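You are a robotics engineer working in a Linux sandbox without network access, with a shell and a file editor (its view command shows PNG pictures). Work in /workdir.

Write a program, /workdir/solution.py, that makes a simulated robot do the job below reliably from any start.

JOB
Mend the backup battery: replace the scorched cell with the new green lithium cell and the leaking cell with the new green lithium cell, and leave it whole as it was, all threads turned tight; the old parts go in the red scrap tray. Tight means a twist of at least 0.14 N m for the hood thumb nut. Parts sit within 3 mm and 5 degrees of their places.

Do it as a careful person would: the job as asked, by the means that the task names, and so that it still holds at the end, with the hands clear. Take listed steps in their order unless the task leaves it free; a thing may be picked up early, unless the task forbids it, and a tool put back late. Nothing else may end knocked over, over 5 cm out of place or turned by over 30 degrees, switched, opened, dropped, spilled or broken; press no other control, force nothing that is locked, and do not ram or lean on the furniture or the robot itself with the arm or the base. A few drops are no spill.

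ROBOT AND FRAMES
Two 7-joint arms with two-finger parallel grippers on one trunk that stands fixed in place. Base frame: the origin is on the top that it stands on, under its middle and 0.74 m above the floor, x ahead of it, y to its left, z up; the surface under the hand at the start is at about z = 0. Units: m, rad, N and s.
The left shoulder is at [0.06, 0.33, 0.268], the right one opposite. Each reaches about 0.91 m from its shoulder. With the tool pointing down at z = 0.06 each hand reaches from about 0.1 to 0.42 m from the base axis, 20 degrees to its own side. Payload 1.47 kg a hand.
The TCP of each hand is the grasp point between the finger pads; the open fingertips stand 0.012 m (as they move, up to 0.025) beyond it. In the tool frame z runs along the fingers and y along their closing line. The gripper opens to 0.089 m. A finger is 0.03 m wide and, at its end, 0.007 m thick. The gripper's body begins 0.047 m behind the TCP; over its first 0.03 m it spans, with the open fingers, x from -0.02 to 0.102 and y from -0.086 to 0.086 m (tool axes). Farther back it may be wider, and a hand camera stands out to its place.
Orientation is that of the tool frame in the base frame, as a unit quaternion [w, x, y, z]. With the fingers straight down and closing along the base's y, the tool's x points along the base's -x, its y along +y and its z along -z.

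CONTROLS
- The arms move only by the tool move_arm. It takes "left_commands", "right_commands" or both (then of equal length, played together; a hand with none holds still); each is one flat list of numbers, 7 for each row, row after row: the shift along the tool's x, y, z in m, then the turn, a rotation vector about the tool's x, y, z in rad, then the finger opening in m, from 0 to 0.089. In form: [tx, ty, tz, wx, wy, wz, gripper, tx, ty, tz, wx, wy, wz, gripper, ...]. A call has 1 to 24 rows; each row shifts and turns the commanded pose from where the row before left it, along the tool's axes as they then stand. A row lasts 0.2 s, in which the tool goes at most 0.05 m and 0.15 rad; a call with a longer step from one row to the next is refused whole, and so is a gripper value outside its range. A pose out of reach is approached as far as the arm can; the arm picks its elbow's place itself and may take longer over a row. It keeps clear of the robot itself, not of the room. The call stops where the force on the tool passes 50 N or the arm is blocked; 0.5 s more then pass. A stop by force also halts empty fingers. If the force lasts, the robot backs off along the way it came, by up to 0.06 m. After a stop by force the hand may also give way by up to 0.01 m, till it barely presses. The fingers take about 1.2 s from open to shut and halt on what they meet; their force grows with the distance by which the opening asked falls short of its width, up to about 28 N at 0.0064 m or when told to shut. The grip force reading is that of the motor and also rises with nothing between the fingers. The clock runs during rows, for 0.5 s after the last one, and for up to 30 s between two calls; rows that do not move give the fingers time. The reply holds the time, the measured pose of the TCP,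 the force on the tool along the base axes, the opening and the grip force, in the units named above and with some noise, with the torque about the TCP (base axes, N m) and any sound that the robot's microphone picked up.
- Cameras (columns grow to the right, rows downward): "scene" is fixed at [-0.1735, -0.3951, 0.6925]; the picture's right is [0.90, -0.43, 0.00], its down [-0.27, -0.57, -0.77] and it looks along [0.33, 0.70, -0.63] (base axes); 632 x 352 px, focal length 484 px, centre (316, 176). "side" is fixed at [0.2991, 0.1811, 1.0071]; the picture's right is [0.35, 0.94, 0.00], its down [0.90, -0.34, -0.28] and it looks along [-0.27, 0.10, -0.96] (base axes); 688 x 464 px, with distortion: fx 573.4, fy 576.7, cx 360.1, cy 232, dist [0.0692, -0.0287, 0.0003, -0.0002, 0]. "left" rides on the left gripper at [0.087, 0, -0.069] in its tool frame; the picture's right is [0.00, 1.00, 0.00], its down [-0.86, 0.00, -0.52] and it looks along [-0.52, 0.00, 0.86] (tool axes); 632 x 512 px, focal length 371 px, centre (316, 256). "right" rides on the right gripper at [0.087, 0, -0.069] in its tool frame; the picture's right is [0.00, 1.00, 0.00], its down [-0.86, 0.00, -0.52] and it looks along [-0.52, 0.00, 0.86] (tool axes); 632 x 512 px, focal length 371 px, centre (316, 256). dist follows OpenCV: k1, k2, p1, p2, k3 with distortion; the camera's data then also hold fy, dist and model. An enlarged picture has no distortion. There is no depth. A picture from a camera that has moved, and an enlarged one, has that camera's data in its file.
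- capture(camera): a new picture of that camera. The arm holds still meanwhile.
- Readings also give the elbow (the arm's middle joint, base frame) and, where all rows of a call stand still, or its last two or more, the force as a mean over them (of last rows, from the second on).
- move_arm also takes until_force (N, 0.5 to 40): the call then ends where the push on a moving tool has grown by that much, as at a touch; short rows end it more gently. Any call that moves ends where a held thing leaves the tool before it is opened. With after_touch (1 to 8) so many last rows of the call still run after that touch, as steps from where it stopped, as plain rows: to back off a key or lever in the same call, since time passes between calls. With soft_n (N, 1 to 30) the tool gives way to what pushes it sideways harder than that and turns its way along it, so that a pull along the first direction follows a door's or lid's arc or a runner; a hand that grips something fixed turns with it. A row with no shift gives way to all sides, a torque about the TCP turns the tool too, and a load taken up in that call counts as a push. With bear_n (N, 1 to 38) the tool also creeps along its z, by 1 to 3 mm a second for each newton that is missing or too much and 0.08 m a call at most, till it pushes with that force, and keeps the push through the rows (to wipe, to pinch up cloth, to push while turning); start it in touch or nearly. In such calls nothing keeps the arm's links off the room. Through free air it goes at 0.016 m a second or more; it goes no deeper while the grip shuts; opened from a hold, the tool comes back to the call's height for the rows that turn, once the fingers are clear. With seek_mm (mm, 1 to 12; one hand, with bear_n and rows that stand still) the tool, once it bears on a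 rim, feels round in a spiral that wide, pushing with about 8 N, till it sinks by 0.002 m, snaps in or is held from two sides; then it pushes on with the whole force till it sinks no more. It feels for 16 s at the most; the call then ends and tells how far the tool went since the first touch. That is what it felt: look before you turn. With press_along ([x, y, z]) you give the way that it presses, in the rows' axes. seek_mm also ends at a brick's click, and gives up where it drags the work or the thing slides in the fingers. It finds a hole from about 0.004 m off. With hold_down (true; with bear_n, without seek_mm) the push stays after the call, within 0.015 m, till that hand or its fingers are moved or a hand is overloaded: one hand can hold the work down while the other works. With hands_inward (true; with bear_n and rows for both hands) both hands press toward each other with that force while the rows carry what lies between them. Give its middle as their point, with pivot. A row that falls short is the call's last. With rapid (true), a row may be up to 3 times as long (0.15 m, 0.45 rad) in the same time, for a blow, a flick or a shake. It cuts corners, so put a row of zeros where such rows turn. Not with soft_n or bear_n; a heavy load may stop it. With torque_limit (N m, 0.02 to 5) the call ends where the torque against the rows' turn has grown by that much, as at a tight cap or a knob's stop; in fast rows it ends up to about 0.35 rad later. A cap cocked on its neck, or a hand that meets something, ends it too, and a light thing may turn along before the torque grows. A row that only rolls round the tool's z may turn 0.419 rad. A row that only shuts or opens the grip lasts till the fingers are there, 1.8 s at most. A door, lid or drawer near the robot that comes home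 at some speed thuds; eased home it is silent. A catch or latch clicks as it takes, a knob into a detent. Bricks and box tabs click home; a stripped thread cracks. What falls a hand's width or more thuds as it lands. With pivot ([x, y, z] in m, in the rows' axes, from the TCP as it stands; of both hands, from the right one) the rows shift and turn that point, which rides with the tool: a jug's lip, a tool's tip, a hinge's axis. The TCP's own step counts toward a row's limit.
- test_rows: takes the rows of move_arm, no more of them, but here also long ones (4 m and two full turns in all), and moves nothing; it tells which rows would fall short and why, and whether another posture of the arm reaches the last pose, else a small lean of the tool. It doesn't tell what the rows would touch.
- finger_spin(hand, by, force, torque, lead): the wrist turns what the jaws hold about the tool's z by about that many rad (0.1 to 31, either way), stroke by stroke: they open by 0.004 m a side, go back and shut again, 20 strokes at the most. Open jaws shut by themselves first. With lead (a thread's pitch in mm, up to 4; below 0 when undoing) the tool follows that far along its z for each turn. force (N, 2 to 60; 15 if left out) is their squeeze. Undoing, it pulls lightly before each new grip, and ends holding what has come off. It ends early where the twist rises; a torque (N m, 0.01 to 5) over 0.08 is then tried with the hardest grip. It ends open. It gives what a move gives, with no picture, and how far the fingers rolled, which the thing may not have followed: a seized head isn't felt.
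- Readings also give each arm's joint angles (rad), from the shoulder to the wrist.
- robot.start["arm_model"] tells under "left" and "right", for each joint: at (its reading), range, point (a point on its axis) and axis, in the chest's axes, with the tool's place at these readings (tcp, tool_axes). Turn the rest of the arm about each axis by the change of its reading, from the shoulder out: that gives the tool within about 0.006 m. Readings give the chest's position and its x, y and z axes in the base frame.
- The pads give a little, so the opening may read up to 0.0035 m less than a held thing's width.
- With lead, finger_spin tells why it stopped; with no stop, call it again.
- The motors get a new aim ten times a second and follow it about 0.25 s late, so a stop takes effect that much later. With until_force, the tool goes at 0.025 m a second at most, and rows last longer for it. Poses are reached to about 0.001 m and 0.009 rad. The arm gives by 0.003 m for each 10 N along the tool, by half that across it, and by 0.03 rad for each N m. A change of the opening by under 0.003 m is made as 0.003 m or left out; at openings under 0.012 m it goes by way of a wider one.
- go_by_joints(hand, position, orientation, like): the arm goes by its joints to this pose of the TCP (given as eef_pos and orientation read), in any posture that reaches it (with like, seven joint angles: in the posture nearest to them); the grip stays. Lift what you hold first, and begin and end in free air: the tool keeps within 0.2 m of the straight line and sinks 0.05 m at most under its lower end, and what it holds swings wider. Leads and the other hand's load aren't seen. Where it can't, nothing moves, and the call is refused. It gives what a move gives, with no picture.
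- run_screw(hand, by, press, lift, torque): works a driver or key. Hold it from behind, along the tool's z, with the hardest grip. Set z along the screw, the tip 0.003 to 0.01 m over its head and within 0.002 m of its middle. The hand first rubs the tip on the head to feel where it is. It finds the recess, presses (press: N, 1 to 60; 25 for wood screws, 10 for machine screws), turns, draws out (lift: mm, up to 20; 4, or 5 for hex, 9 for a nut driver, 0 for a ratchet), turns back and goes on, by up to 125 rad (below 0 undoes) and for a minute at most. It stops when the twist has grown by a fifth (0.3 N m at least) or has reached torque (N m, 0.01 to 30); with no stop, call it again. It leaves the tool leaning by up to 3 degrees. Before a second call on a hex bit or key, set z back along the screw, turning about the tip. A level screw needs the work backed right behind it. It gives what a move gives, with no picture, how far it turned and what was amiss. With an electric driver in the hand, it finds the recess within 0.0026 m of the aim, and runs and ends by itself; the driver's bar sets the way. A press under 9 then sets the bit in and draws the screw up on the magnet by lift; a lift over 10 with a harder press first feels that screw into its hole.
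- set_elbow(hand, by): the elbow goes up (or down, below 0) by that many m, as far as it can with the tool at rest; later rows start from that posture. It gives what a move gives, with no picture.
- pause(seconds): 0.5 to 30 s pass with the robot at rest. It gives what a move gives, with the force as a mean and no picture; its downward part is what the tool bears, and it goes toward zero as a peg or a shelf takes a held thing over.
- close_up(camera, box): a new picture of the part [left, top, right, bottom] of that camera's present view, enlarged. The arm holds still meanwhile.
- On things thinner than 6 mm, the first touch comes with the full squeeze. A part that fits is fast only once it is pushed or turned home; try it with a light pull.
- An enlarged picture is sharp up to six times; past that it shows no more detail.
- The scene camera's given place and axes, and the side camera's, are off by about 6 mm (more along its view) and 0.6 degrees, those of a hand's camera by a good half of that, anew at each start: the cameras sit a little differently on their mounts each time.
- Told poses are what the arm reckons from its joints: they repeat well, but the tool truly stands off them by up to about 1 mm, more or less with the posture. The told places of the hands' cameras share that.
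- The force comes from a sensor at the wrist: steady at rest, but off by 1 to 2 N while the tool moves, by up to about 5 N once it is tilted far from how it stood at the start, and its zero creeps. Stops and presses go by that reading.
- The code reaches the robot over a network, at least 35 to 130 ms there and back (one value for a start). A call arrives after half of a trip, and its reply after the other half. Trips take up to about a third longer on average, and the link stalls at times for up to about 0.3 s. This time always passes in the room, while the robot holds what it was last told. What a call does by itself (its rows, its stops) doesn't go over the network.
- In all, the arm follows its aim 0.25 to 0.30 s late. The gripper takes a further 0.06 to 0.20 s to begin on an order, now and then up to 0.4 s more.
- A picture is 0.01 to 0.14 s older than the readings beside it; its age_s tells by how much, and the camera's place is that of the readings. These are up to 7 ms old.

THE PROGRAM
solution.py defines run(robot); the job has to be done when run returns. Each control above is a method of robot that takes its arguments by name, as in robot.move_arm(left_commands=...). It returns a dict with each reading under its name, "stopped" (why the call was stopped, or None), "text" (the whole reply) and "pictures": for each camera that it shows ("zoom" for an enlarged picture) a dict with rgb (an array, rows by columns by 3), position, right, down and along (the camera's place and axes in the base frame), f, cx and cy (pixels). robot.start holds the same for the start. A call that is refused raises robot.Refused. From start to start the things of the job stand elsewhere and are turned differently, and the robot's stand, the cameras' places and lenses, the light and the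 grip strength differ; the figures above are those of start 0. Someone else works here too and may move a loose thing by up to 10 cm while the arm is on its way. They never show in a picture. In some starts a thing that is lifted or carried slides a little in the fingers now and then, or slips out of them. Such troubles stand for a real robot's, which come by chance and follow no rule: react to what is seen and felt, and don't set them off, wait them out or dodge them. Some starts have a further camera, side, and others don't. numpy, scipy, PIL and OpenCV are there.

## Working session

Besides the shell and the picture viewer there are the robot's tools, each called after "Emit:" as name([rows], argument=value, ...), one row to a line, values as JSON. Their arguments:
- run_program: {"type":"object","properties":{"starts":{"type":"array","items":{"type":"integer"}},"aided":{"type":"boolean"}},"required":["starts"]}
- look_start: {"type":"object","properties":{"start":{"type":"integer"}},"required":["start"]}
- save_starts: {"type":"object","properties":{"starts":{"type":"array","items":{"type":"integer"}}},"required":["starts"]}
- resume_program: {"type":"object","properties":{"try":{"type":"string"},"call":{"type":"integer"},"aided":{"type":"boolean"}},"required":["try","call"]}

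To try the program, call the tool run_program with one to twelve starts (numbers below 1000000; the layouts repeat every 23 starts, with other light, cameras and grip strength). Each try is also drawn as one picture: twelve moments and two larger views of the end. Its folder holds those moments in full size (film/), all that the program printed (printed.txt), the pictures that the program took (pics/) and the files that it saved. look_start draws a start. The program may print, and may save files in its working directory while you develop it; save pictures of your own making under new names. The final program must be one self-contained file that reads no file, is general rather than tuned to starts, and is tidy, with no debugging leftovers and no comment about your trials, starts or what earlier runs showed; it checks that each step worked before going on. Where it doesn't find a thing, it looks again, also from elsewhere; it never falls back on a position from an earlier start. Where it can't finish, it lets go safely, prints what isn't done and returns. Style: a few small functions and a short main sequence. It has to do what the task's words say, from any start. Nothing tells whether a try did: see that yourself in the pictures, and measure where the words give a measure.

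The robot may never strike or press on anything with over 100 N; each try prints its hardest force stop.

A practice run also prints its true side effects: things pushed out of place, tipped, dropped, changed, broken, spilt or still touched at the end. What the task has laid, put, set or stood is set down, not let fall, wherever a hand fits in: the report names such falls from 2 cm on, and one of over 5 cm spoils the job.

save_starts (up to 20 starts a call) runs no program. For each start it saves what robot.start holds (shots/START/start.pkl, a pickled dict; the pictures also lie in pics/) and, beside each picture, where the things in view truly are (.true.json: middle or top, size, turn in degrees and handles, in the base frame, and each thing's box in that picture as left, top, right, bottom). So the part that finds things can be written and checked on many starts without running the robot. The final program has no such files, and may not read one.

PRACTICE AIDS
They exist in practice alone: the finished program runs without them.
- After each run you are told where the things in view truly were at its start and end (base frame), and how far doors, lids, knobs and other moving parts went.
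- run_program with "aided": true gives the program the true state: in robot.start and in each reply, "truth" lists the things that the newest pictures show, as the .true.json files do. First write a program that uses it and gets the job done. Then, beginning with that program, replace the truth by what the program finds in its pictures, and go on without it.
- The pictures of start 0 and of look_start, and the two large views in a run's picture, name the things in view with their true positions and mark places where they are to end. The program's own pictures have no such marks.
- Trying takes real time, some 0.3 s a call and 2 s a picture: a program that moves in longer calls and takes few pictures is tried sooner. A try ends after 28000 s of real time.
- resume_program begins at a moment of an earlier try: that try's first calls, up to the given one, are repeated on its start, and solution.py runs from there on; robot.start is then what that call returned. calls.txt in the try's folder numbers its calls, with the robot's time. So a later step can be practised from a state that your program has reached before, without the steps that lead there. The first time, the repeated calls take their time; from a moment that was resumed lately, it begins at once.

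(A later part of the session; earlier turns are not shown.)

View /tmp/m.png

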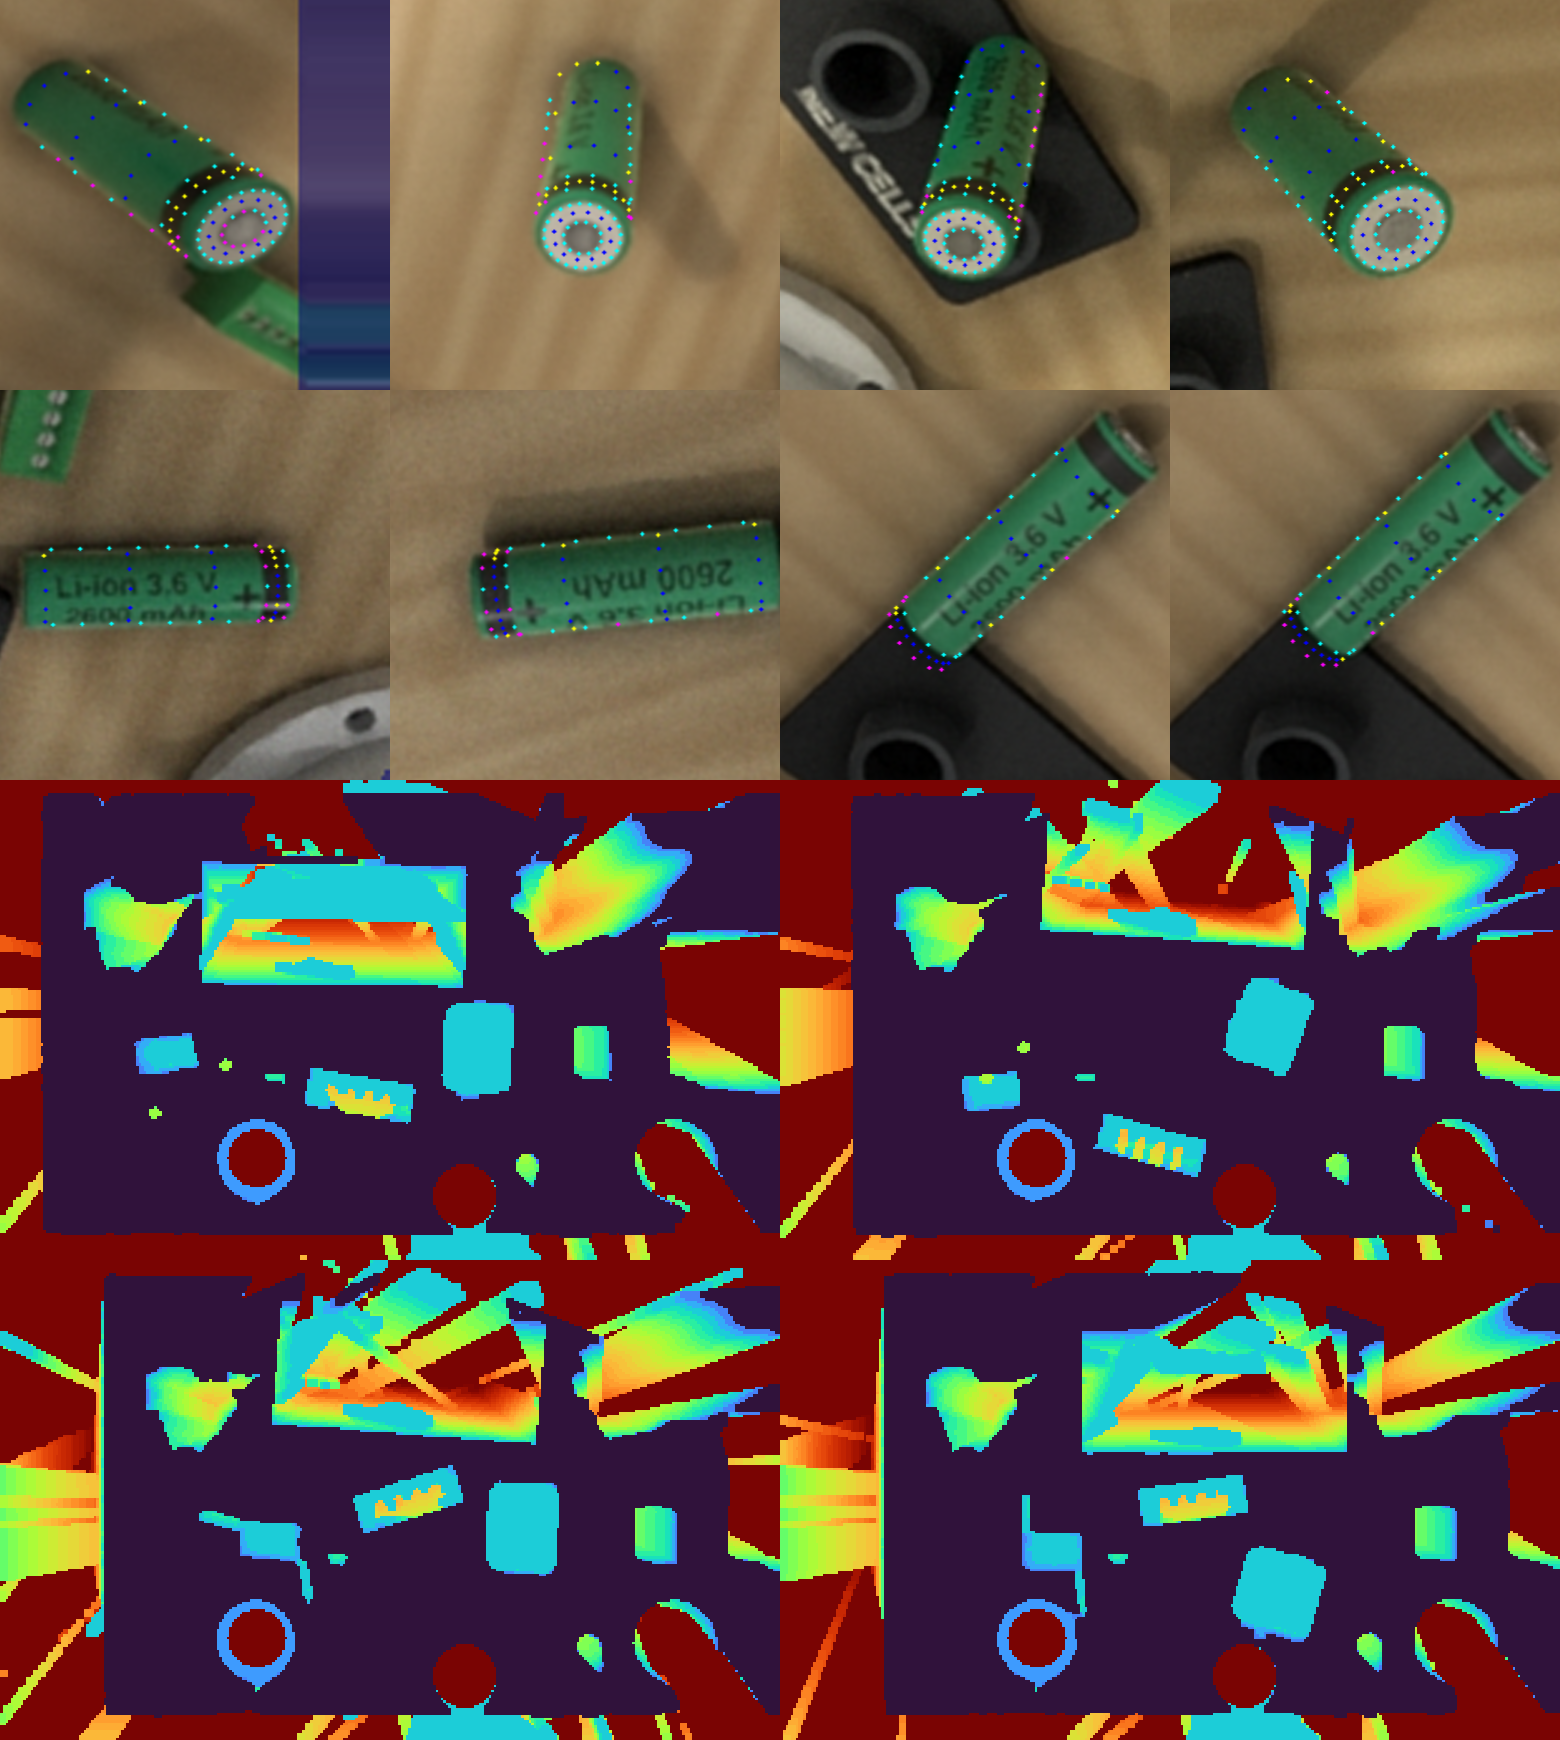

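```bash
cd /workdir && ls -la . src dev && cat src/a_motion.py
```

```text
.:
total 36
drwxr-xr-x  8 agent agent 4096 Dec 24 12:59 .
drwxr-xr-x 22 root  root  4096 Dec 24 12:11 ..
drwxr-xr-x  3 agent agent 4096 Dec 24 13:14 dev
drwxr-xr-x  2 agent agent 4096 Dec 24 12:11 pics
drwxr-xr-x 22 agent agent 4096 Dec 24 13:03 runs
drwxr-xr-x 25 agent agent 4096 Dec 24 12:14 shots
-rw-r--r--  1 agent agent 3054 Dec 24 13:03 solution.py
drwxr-xr-x  2 agent agent 4096 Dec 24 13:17 src
drwxr-xr-x  3 agent agent 4096 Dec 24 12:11 start0

dev:
total 40
drwxr-xr-x 3 agent agent 4096 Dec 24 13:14 .
drwxr-xr-x 8 agent agent 4096 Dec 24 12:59 ..
drwxr-xr-x 2 agent agent 4096 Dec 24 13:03 __pycache__
-rw-r--r-- 1 agent agent 4546 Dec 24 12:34 ex.py
-rw-r--r-- 1 agent agent  609 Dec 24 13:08 load.py
-rw-r--r-- 1 agent agent  596 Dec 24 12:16 mont.py
-rwxr-xr-x 1 agent agent  231 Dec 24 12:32 pp.sh
-rw-r--r-- 1 agent agent 2009 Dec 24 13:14 proxy.py
-rw-r--r-- 1 agent agent 2041 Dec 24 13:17 vis.py

src:
total 36
drwxr-xr-x 2 agent agent 4096 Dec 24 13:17 .
drwxr-xr-x 8 agent agent 4096 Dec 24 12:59 ..
-rw-r--r-- 1 agent agent 4488 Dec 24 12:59 a_motion.py
-rw-r--r-- 1 agent agent 9188 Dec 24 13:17 b_vision.py
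-rw-r--r-- 1 agent agent 6474 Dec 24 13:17 c_room.py
import itertools

import cv2
import numpy as np
from scipy.optimize import least_squares
from scipy.spatial.transform import Rotation

SHOULDER = np.array([0.06, 0.33])
ROOMY = 0.20
WIDE = 0.089
DOWN = np.diag([-1.0, 1.0, -1.0, 1.0])
inv, norm = np.linalg.inv, np.linalg.norm


class Trouble(Exception):
    """A step did not work."""


def shift(x=0.0, y=0.0, z=0.0):
    pose = np.eye(4)
    pose[:3, 3] = x, y, z
    return pose


def turn(x=0.0, y=0.0, z=0.0):
    pose = np.eye(4)
    pose[:3, :3] = Rotation.from_rotvec([x, y, z]).as_matrix()
    return pose


def from_step(step):
    return shift(*step[:3]) @ turn(*step[3:6])


def to_step(pose):
    return np.r_[pose[:3, 3], Rotation.from_matrix(pose[:3, :3]).as_rotvec()]


def apply(pose, points):
    return points @ pose[:3, :3].T + pose[:3, 3]


def yaw_of(pose):
    return np.arctan2(-pose[0, 1], pose[1, 1])


def tool_pose(position, yaw, tilt=0.0):
    """Fingers down, camera looking along yaw; a positive tilt lowers the camera's side."""
    return shift(*position) @ turn(z=yaw) @ turn(y=-tilt) @ DOWN


def bearing(point):
    return np.arctan2(point[1] - SHOULDER[1], point[0] - SHOULDER[0])


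def radius(point):
    return norm(point[:2] - SHOULDER)


def wrist_roll(pose):
    """The hand's yaw against the arm's bearing; the wrist cannot pass through zero."""
    return (bearing(pose[:3, 3]) - yaw_of(pose)) % (2 * np.pi)


def route(start, goal, height):
    """Poses up to that height, round the arm's column and down to the goal."""
    ends = [pose[:3, 3] for pose in (start, goal)]
    leans = [turn(z=-yaw_of(pose)) @ shift(*-pose[:3, 3]) @ pose for pose in (start, goal)]
    lean = to_step(inv(leans[0]) @ leans[1])
    length = norm(ends[1][:2] - ends[0][:2])
    count = int(max(length / 0.05, abs(wrist_roll(goal) - wrist_roll(start)) / 0.5, norm(lean) / 0.3)) + 1
    poses = []
    for t in np.linspace(0, 1, count + 1):
        point = (1 - t) * ends[0][:2] + t * ends[1][:2]
        least = min(ROOMY, radius(ends[0]) + 3 * t * length, radius(ends[1]) + 3 * (1 - t) * length)
        point = SHOULDER + (point - SHOULDER) * max(1, least / radius(point))
        yaw = bearing(point) - (1 - t) * wrist_roll(start) - t * wrist_roll(goal)
        poses.append(shift(*point, height) @ turn(z=yaw) @ leans[0] @ from_step(t * lean))
    return poses + [goal]


class Arm:
    """Moves one arm to absolute poses and keeps track of its commanded pose."""

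    def __init__(self, robot, side):
        self.robot, self.side, self.reply = robot, side, robot.start
        self.aim, self.opening = self.pose(), WIDE

    def read(self, name):
        return np.array(self.reply[f"{self.side}_{name}"])

    def pose(self):
        w, x, y, z = self.read("orientation")
        return from_step(np.r_[self.read("eef_pos"), Rotation.from_quat([x, y, z, w]).as_rotvec()])

    def commands(self, steps):
        return {f"{self.side}_commands": [float(v) for step in steps for v in (*step, self.opening)]}

    def send(self, steps, trust=0.0, **limits):
        """Plays rows; returns why they stopped, or None."""
        for first in range(0, len(steps), 24):
            self.reply = self.robot.move_arm(**self.commands(steps[first:first + 24]), **limits)
            for step in steps[first:first + 24]:
                self.aim = self.aim @ from_step(step)
            miss = to_step(inv(self.aim) @ self.pose())
            if self.reply["stopped"] or norm(miss[:3]) > 0.006:
                self.aim = self.pose()
                return self.reply["stopped"] or "out of reach"
            self.aim = self.aim @ from_step(trust * miss)
        return None

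    def move(self, poses, pace=0.045, trust=0.4, **limits):
        steps, here = [], self.aim
        for pose in poses:
            whole = to_step(inv(here) @ pose)
            count = int(max(norm(whole[:3]) / pace, norm(whole[3:]) / 0.14)) + 1
            back = turn(*-whole[3:] / count)[:3, :3]
            steps += [np.r_[np.linalg.matrix_power(back, k) @ whole[:3], whole[3:]] / count for k in range(count)]
            here = pose
        return self.send(steps, trust, **limits)

    def reaches(self, poses):
        steps = [to_step(inv(a) @ b) for a, b in zip([self.aim] + poses, poses)]
        return "every row is in reach" in self.robot.test_rows(**self.commands(steps))["text"]

    def fingers(self, opening):
        self.opening = opening
        self.send([np.zeros(6)])
        return float(self.read("gripper_width"))
```

```bash
cd /workdir && cat src/b_vision.py && cat src/c_room.py
```

```text
# Colour classes: least and greatest log(red/green), log(green/blue) and log brightness.
COLOURS = {
    "wood": ((0.11, 0.245, -2.0), (0.23, 0.415, 2.0)),
    "grey": ((-0.08, -0.04, -0.45), (0.10, 0.20, 2.0)),
    "dark": ((-0.20, -0.15, -5.0), (0.20, 0.22, -0.4)),
    "green": ((-2.0, 0.20, -3.0), (-0.25, 1.0, 2.0)),
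    "red": ((0.45, -0.25, -3.0), (2.5, 0.35, 2.0)),
    "brass": ((0.05, 0.55, -3.0), (0.75, 2.0, 2.0)),
    "not wood": ((0.07, 0.19, -5.0), (0.28, 0.48, 2.0)),
}
WOOD = np.array([0.17, 0.33, 0.0], np.float32)
BINS, UP = 8, (0, 0, 1)
rng = np.random.default_rng(0)


def marks_at(points, tangents, normals, colour=None, bulge=0.0):
    """Rows of place, direction, facing, outline offset and picture layer (-1 for an edge)."""
    layer = BINS + list(COLOURS).index(colour) if colour else -1
    return np.hstack([*np.broadcast_arrays(points, tangents, normals), np.full((len(points), 2), (bulge, layer))])


def circle(size, z=0.0, colour=None, wall=False, count=24):
    angles = np.arange(count) * 2 * np.pi / count
    out = np.c_[np.cos(angles), np.sin(angles), 0 * angles]
    return marks_at(out * size + (0, 0, z), np.cross(UP, out), out if wall else UP, colour)


def line(a, b, colour=None, bulge=0.0, count=12):
    return marks_at(np.linspace(a, b, count + 2)[1:-1], np.subtract(b, a), UP, colour, bulge)


def rectangle(length, width, z=0.0, colour=None):
    corners = np.array([(1, 1, 2), (1, -1, 2), (-1, -1, 2), (-1, 1, 2)]) * (length, width, z) / 2
    return np.vstack([line(a, b, colour, count=int(6 + 70 * norm(a - b))) for a, b in zip(corners, np.roll(corners, 1, 0))])


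def walls(size, top, bottom):
    return np.vstack([line((0, 0, top), (0, 0, bottom), bulge=b, count=8) for b in (size, -size)])


def moved(marks, *offset):
    return marks + np.r_[offset, np.zeros(8)]


def pair(marks, spacing):
    return np.vstack([moved(marks, x, 0, 0) for x in (-spacing, spacing)])


def box(low, high, step=0.006):
    """Points on the faces of a box."""
    axes = [np.linspace(a, b, int(abs(b - a) / step) + 2) for a, b in zip(low, high)]
    points = np.stack(np.meshgrid(*axes), -1).reshape(-1, 3)
    return points[(np.isclose(points, low) | np.isclose(points, high)).any(1)]


def finger_reach(opening):
    return np.interp(opening, [0.02, 0.04, 0.055, 0.07, WIDE], [0.0253, 0.0243, 0.0221, 0.0189, 0.0125])


def finger_boxes(opening):
    tip = finger_reach(opening)
    return [box((-0.015, side * (opening / 2 + inner), tip - back), (0.015, side * (opening / 2 + outer), tip - front))
            for side in (-1, 1)
            for inner, outer, front, back in ((0, 0.007, 0, 0.022), (0, 0.013, 0.022, 0.06), (0.005, 0.042, 0.045, 0.075))]


def chroma(rgb):
    light = np.log(cv2.GaussianBlur(rgb.astype(np.float32), (0, 0), 1.0) + 6)
    return cv2.transform(light, np.array([(1, -1, 0), (0, 1, -1), (0, 1, 0)], np.float32))


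def wood_colour(pictures):
    pixels = np.vstack([chroma(picture["rgb"])[::4, ::4].reshape(-1, 3) for picture in pictures])
    return np.median(pixels[(abs(pixels[:, :2] - (0.17, 0.4)) < (0.22, 0.2)).all(1)], 0)


def edge_layers(rgb):
    """How clearly an edge of each direction runs through each pixel, from 0 to 1."""
    smooth = cv2.GaussianBlur(rgb.astype(np.float32), (0, 0), 0.9)
    gx, gy = (cv2.Sobel(smooth, -1, *order) / 8 for order in ((1, 0), (0, 1)))
    xx, xy, yy = (cv2.transform(a * b, np.ones((1, 3))) for a, b in ((gx, gx), (gx, gy), (gy, gy)))
    nearby = cv2.blur(cv2.dilate(xx + yy, np.ones((5, 5))), (5, 5)) + (1.5 + 0.025 * smooth[..., 1]) ** 2
    angles = np.arange(BINS, dtype=np.float32) * np.float32(2 * np.pi / BINS)
    layers = [np.maximum((xx - yy) * np.cos(a) + 2 * xy * np.sin(a), 0) / nearby for a in angles]
    return [0.8 * layer + 0.6 * cv2.GaussianBlur(layer, (0, 0), 3) for layer in layers]


class View:
    """A picture of the hand's camera, as layers of edges and colours."""
    mount = np.eye(4)

    def __init__(self, picture, wood, hidden=()):
        self.told = shift(*picture["position"])
        self.told[:3, :3] = np.c_[picture["right"], picture["down"], picture["along"]]
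        self.focal, self.centre = picture["f"], np.array([picture["cx"], picture["cy"]]) - 0.5
        colour = chroma(picture["rgb"]) - wood + WOOD
        masks = {name: cv2.inRange(colour, *limits) / np.float32(255) for name, limits in COLOURS.items()}
        masks["brass"][picture["rgb"][..., 0] > 250] = 1
        masks["not wood"] = 1 - masks["not wood"]
        self.layers = np.array(edge_layers(picture["rgb"]) + [cv2.blur(mask, (3, 3)) for mask in masks.values()])
        blind = np.pad(np.zeros(np.subtract(colour.shape[:2], 4), np.uint8), 2, constant_values=1)
        for points in hidden:
            cv2.fillConvexPoly(blind, cv2.convexHull(self.project(points).astype(np.int32)), 1)
        self.layers[:, cv2.dilate(blind, np.ones((5, 5))) > 0] = np.nan

    def layer(self, colour):
        return self.layers[BINS + list(COLOURS).index(colour)]

    def pixels(self, seen):
        return seen[..., :2] / np.maximum(seen[..., 2:], 0.005) * self.focal + self.centre

    def project(self, points):
        return self.pixels(apply(inv(self.told @ View.mount), points))

    def match(self, marks, poses):
        """How well each mark shows at each pose, and how much it counts there."""
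        seen = (inv(self.told @ View.mount) @ poses).astype(np.float32)
        marks = marks.astype(np.float32)
        point, tangent, normal = (marks[:, i:i + 3] @ seen[:, :3, :3].swapaxes(1, 2) for i in (0, 3, 6))
        point += seen[:, None, :3, 3]
        across = np.cross(point, tangent)
        pixel = self.pixels(point + marks[:, 9:10] * across / norm(across, axis=2, keepdims=True)).astype(np.float32)
        direction = np.round(np.arctan2(across[..., 1], across[..., 0]) * (BINS / np.pi)) % BINS
        height, width = self.layers.shape[1:]
        rows = pixel[..., 1].clip(0, height - 1) + height * np.where(marks[:, 10] < 0, direction, marks[:, 10])
        value = cv2.remap(self.layers.reshape(-1, width), pixel[..., 0].clip(0, width - 1), rows, cv2.INTER_LINEAR)
        facing = (-3 * (normal * point).sum(2) / norm(point, axis=2)).clip(0, 1)
        return np.nan_to_num(value), np.where(marks[:, 9] != 0, 1, facing) * np.isfinite(value)


def score(marks, views, poses):
    """Geometric mean of how well the edges and the colours show, for each pose."""
    groups = np.float32([group for group in (marks[:, 10] < 0, marks[:, 10] >= 0) if group.any()]).T
    shown, counted = 0, 0.04 * len(views) * groups.sum(0)
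    for view in views:
        value, weight = view.match(marks, poses)
        shown, counted = shown + (value * weight) @ groups, counted + weight @ groups
    return np.sqrt((shown / counted).prod(1))


def best_of(marks, views, poses, count):
    scores = np.concatenate([score(marks, views, poses[i:i + 2000]) for i in range(0, len(poses), 2000)])
    return np.argsort(-scores)[:count]


def fit(marks, views, guess, spread, tries=600):
    """The best pose within the spread (shifts and turns in the guess's axes) and its score."""
    def poses(steps):
        result = np.tile(np.eye(4), (len(steps), 1, 1))
        result[:, :3, 3], result[:, :3, :3] = steps[:, :3], Rotation.from_rotvec(steps[:, 3:]).as_matrix()
        return guess @ result

    spread = np.array(spread)
    steps = rng.uniform(-1, 1, (tries, 6)) * rng.uniform(0, 1, (tries, 1)) ** 0.5 * spread
    steps = steps[best_of(marks, views, poses(steps), 40)]
    scores = score(marks, views, poses(steps))
    for _ in range(150):
        a, b, leader = steps[rng.permutation(40)], steps[rng.permutation(40)], np.argsort(-scores)[rng.integers(8, size=40)]
        trial = (steps + rng.uniform(0.3, 1, (40, 1)) * (steps[leader] - steps) + 0.6 * (a - b)).clip(-spread, spread)
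        fresh = score(marks, views, poses(trial))
        steps[fresh > scores], scores = trial[fresh > scores], np.maximum(fresh, scores)
        if np.ptp(scores) < 0.001:
            break
    return poses(steps)[scores.argmax()], scores.max()


def calibrate(views, nuts):
    """Finds how the camera sits on its mount, from two nuts seen in many views."""
    values = np.r_[np.zeros(6), np.ravel(nuts)]
    for reach in (0.014, 0.004):
        View.mount, sights = from_step(values), []
        for view, i in itertools.product(views, (6, 9)):
            pose, quality = fit(NUT, [view], shift(*values[i:i + 3]), [reach] * 3 + [0] * 3, 2500)
            if quality > 0.6:
                sights.append((view, i, view.project(pose[:3, 3])))

        def misses(trial):
            View.mount = from_step(trial)
            pixels = [view.project(trial[i:i + 3]) - pixel for view, i, pixel in sights]
            return np.r_[np.ravel(pixels) / 0.4, trial[:6] / 0.006, (trial[8::3] - NUT_TOP) / 0.0006]

        values = least_squares(misses, values, x_scale=0.001, loss="soft_l1").x
    if len(sights) < 8 or np.percentile(abs(misses(values)), 80) > 2.5:
        raise Trouble("the views of the battery do not agree")
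    note("calibrated", len(sights), values[:6] * 1000, np.percentile(abs(misses(values)), [50, 80, 100]), norm(values[6:8] - values[9:11]))


STUD, NUT_TOP, SOCKETS, PITCH = 0.074, 0.107, (-0.045, -0.015, 0.015, 0.045), 0.0008
NUT = np.vstack([circle(0.0109, count=32), circle(0.0109, -0.013, wall=True), circle(0.0024, count=12),
                 circle(0.007, colour="brass", count=12), circle(0.0105, -0.0065, "brass", True, 12)])
HOOD = np.vstack([rectangle(0.176, 0.052), pair(circle(0.003, count=10), STUD), rectangle(0.168, 0.044, colour="grey")])
BOARD = np.vstack([rectangle(0.168, 0.038), pair(circle(0.005, 0.0144, count=16), STUD),
                   rectangle(0.16, 0.032, colour="red"), circle(0.006, 0.012, "dark", count=8)])
CELL_TOP = np.vstack([circle(0.0072, -0.0006), circle(0.0036, count=12)])
NEW_CELL = np.vstack([CELL_TOP, walls(0.0092, -0.001, -0.065), circle(0.0054, -0.0006, "grey", count=12),
                      *(circle(0.0092, z, wall=True, count=12) for z in (-0.003, -0.008)),
                      circle(0.0092, -0.0055, "dark", True),
                      *(circle(0.0092, z, "green", True, 12) for z in (-0.02, -0.04, -0.06))])
OLD_CELL = np.vstack([CELL_TOP, walls(0.0092, -0.001, -0.065), circle(0.0082, -0.0008, "green", count=12),
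                      *(circle(0.0092, z, "not wood", True, 12) for z in (-0.005, -0.02, -0.04, -0.06))])
BASE = np.vstack([rectangle(0.176, 0.064, 0.008), rectangle(0.168, 0.058, 0.008, "dark")])
TRAY = np.vstack([rectangle(0.11, 0.13), rectangle(0.09, 0.11, -0.01, "red")])
LYING = shift(0.0325, 0, 0.0092) @ turn(y=np.pi / 2)

# kind: marks, length, width, depth below and height above its origin, height of the grip, width between the fingers
KINDS = {
    "nut": (NUT, 0.022, 0.022, 0.013, 0.0, 0.0145, 0.022),
    "hood": (HOOD, 0.176, 0.052, 0.023, 0.0, 0.005, 0.052),
    "board": (BOARD, 0.168, 0.038, 0.003, 0.015, 0.0275, 0.022),
    "new cell": (NEW_CELL, 0.0184, 0.0184, 0.065, 0.0, 0.003, 0.0184),
    "old cell": (OLD_CELL, 0.0184, 0.0184, 0.065, 0.0, 0.003, 0.0184),
    "battery": (BASE, 0.176, 0.064, 0.0, NUT_TOP, 0.099, 0.052),
    "tray": (TRAY, 0.11, 0.13, 0.028, 0.0, 0.0, 0.0),
}


class Part:
    """A thing of the job. Its seat is its pose in the battery, if it has one."""

    def __init__(self, kind, seat=None):
        self.kind, self.seat, self.mounted, self.pose = kind, seat, seat is not None, None
        self.marks, self.length, self.breadth, self.depth, top, self.hold, self.width = KINDS[kind]
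        self.half = np.array([self.length, self.breadth]) / 2
        self.body = box((*-self.half, -self.depth), (*self.half, top), 0.004)
        self.round, self.cell = self.length < 0.03, kind.endswith("cell")
        self.rests = [shift(z=self.depth)]
        if self.cell:
            self.rests += [shift(z=0.071), LYING, LYING, turn(y=np.pi)]

    def middle(self, pose=None):
        return apply(self.pose if pose is None else pose, np.array([0, 0, -self.depth / 2]))


def hand_points(opening):
    return np.vstack([*finger_boxes(opening), box((-0.02, -0.055, -0.077), (0.04, 0.055, -0.047)),
                      box((0.04, -0.023, -0.105), (0.118, 0.023, -0.052)),
                      box((-0.06, -0.048, -0.28), (0.048, 0.048, -0.077), 0.015)])


class Room:
    """Heights over the bench: space is free wherever a camera has seen bare wood through it."""
    CORNER, STEP, SHAPE, TALL = np.array([-0.1, -0.5]), 0.004, (190, 310), 0.3
    GRID = np.stack(np.indices(SHAPE), -1) * STEP + CORNER

    def __init__(self, far_views, near_views=()):
        self.heights = np.full(self.SHAPE, self.TALL, np.float32)
        for view in far_views:
            self.carve(view, view.layer("dark") + view.layer("red"), 9, 0.024)
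        for view in [*far_views, *near_views]:
            self.carve(view, view.layer("wood"), 5, 0.0)
        self.heights = cv2.morphologyEx(self.heights, cv2.MORPH_CLOSE, np.ones((3, 3)))
        column = norm(self.GRID - SHOULDER, axis=2)
        self.heights[column < 0.08] = np.minimum(self.heights[column < 0.08], 0.012)
        self.heights[(column < 0.046) | (norm(self.GRID, axis=2) < 0.05)] = self.TALL

    def carve(self, view, mask, least, floor):
        mask = cv2.morphologyEx(np.uint8(mask > 0.5), cv2.MORPH_OPEN, np.ones((least, least)))
        for z in np.arange(floor, min(self.TALL, view.told[2, 3] - 0.05), 0.008):
            pixels = view.project(np.dstack([self.GRID, np.full(self.SHAPE, z)])).astype(np.float32)
            self.heights[(cv2.remap(mask, pixels, None, cv2.INTER_NEAREST) > 0) & (self.heights > z)] = z

    def cells(self, points):
        index = np.round((points[..., :2] - self.CORNER) / self.STEP).astype(int).clip(0, np.subtract(self.SHAPE, 1))
        return index[..., 0], index[..., 1]

    def stamp(self, parts, heights):
        for part in parts:
            points = apply(part.pose, part.body)
            np.maximum.at(heights, self.cells(points), points[:, 2])
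        return heights

    def forget(self, parts):
        """Takes these parts out of the map; they are tracked on their own."""
        self.heights[cv2.dilate(self.stamp(parts, 0 * self.heights), np.ones((5, 5))) > 0] = 0

    def with_parts(self, parts, margin):
        size = 2 * round(margin / self.STEP) + 1
        return cv2.dilate(self.stamp(parts, self.heights.copy()), cv2.getStructuringElement(cv2.MORPH_ELLIPSE, (size, size)))

    def overlap(self, heights, points, poses):
        """How far the points would have to rise to pass clear at all these poses."""
        points = np.array([apply(pose, points) for pose in poses])
        return (heights[self.cells(points)] - points[..., 2]).max()


def search(marks, views, room, rests, allowed):
    """Likely poses of a part that rests anywhere on the bench, best first and well apart."""
    places = room.GRID[(room.heights > 0) & (room.heights < 0.17)]
    poses = np.array(rests)[rng.integers(len(rests), size=40000)]
    spots = np.tile(np.eye(4), (len(poses), 1, 1))
    spots[:, :3, :3] = Rotation.from_rotvec(np.outer(rng.uniform(0, 2 * np.pi, len(poses)), UP)).as_matrix()
    spots[:, :2, 3] = places[rng.integers(len(places), size=len(poses))] + rng.uniform(-0.002, 0.002, (len(poses), 2))
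    poses = spots @ poses
    colours = marks[marks[:, 10] >= 0]
    poses = poses[best_of(colours[::len(colours) // 16], views, poses, 3000)]
    seeds = []
    for pose in poses[best_of(marks, views, poses, 600)]:
        if len(seeds) < 6 and allowed(pose) and all(norm(pose[:3, 3] - seed[:3, 3]) > 0.015 for seed in seeds):
            seeds.append(pose)
    return seeds
```

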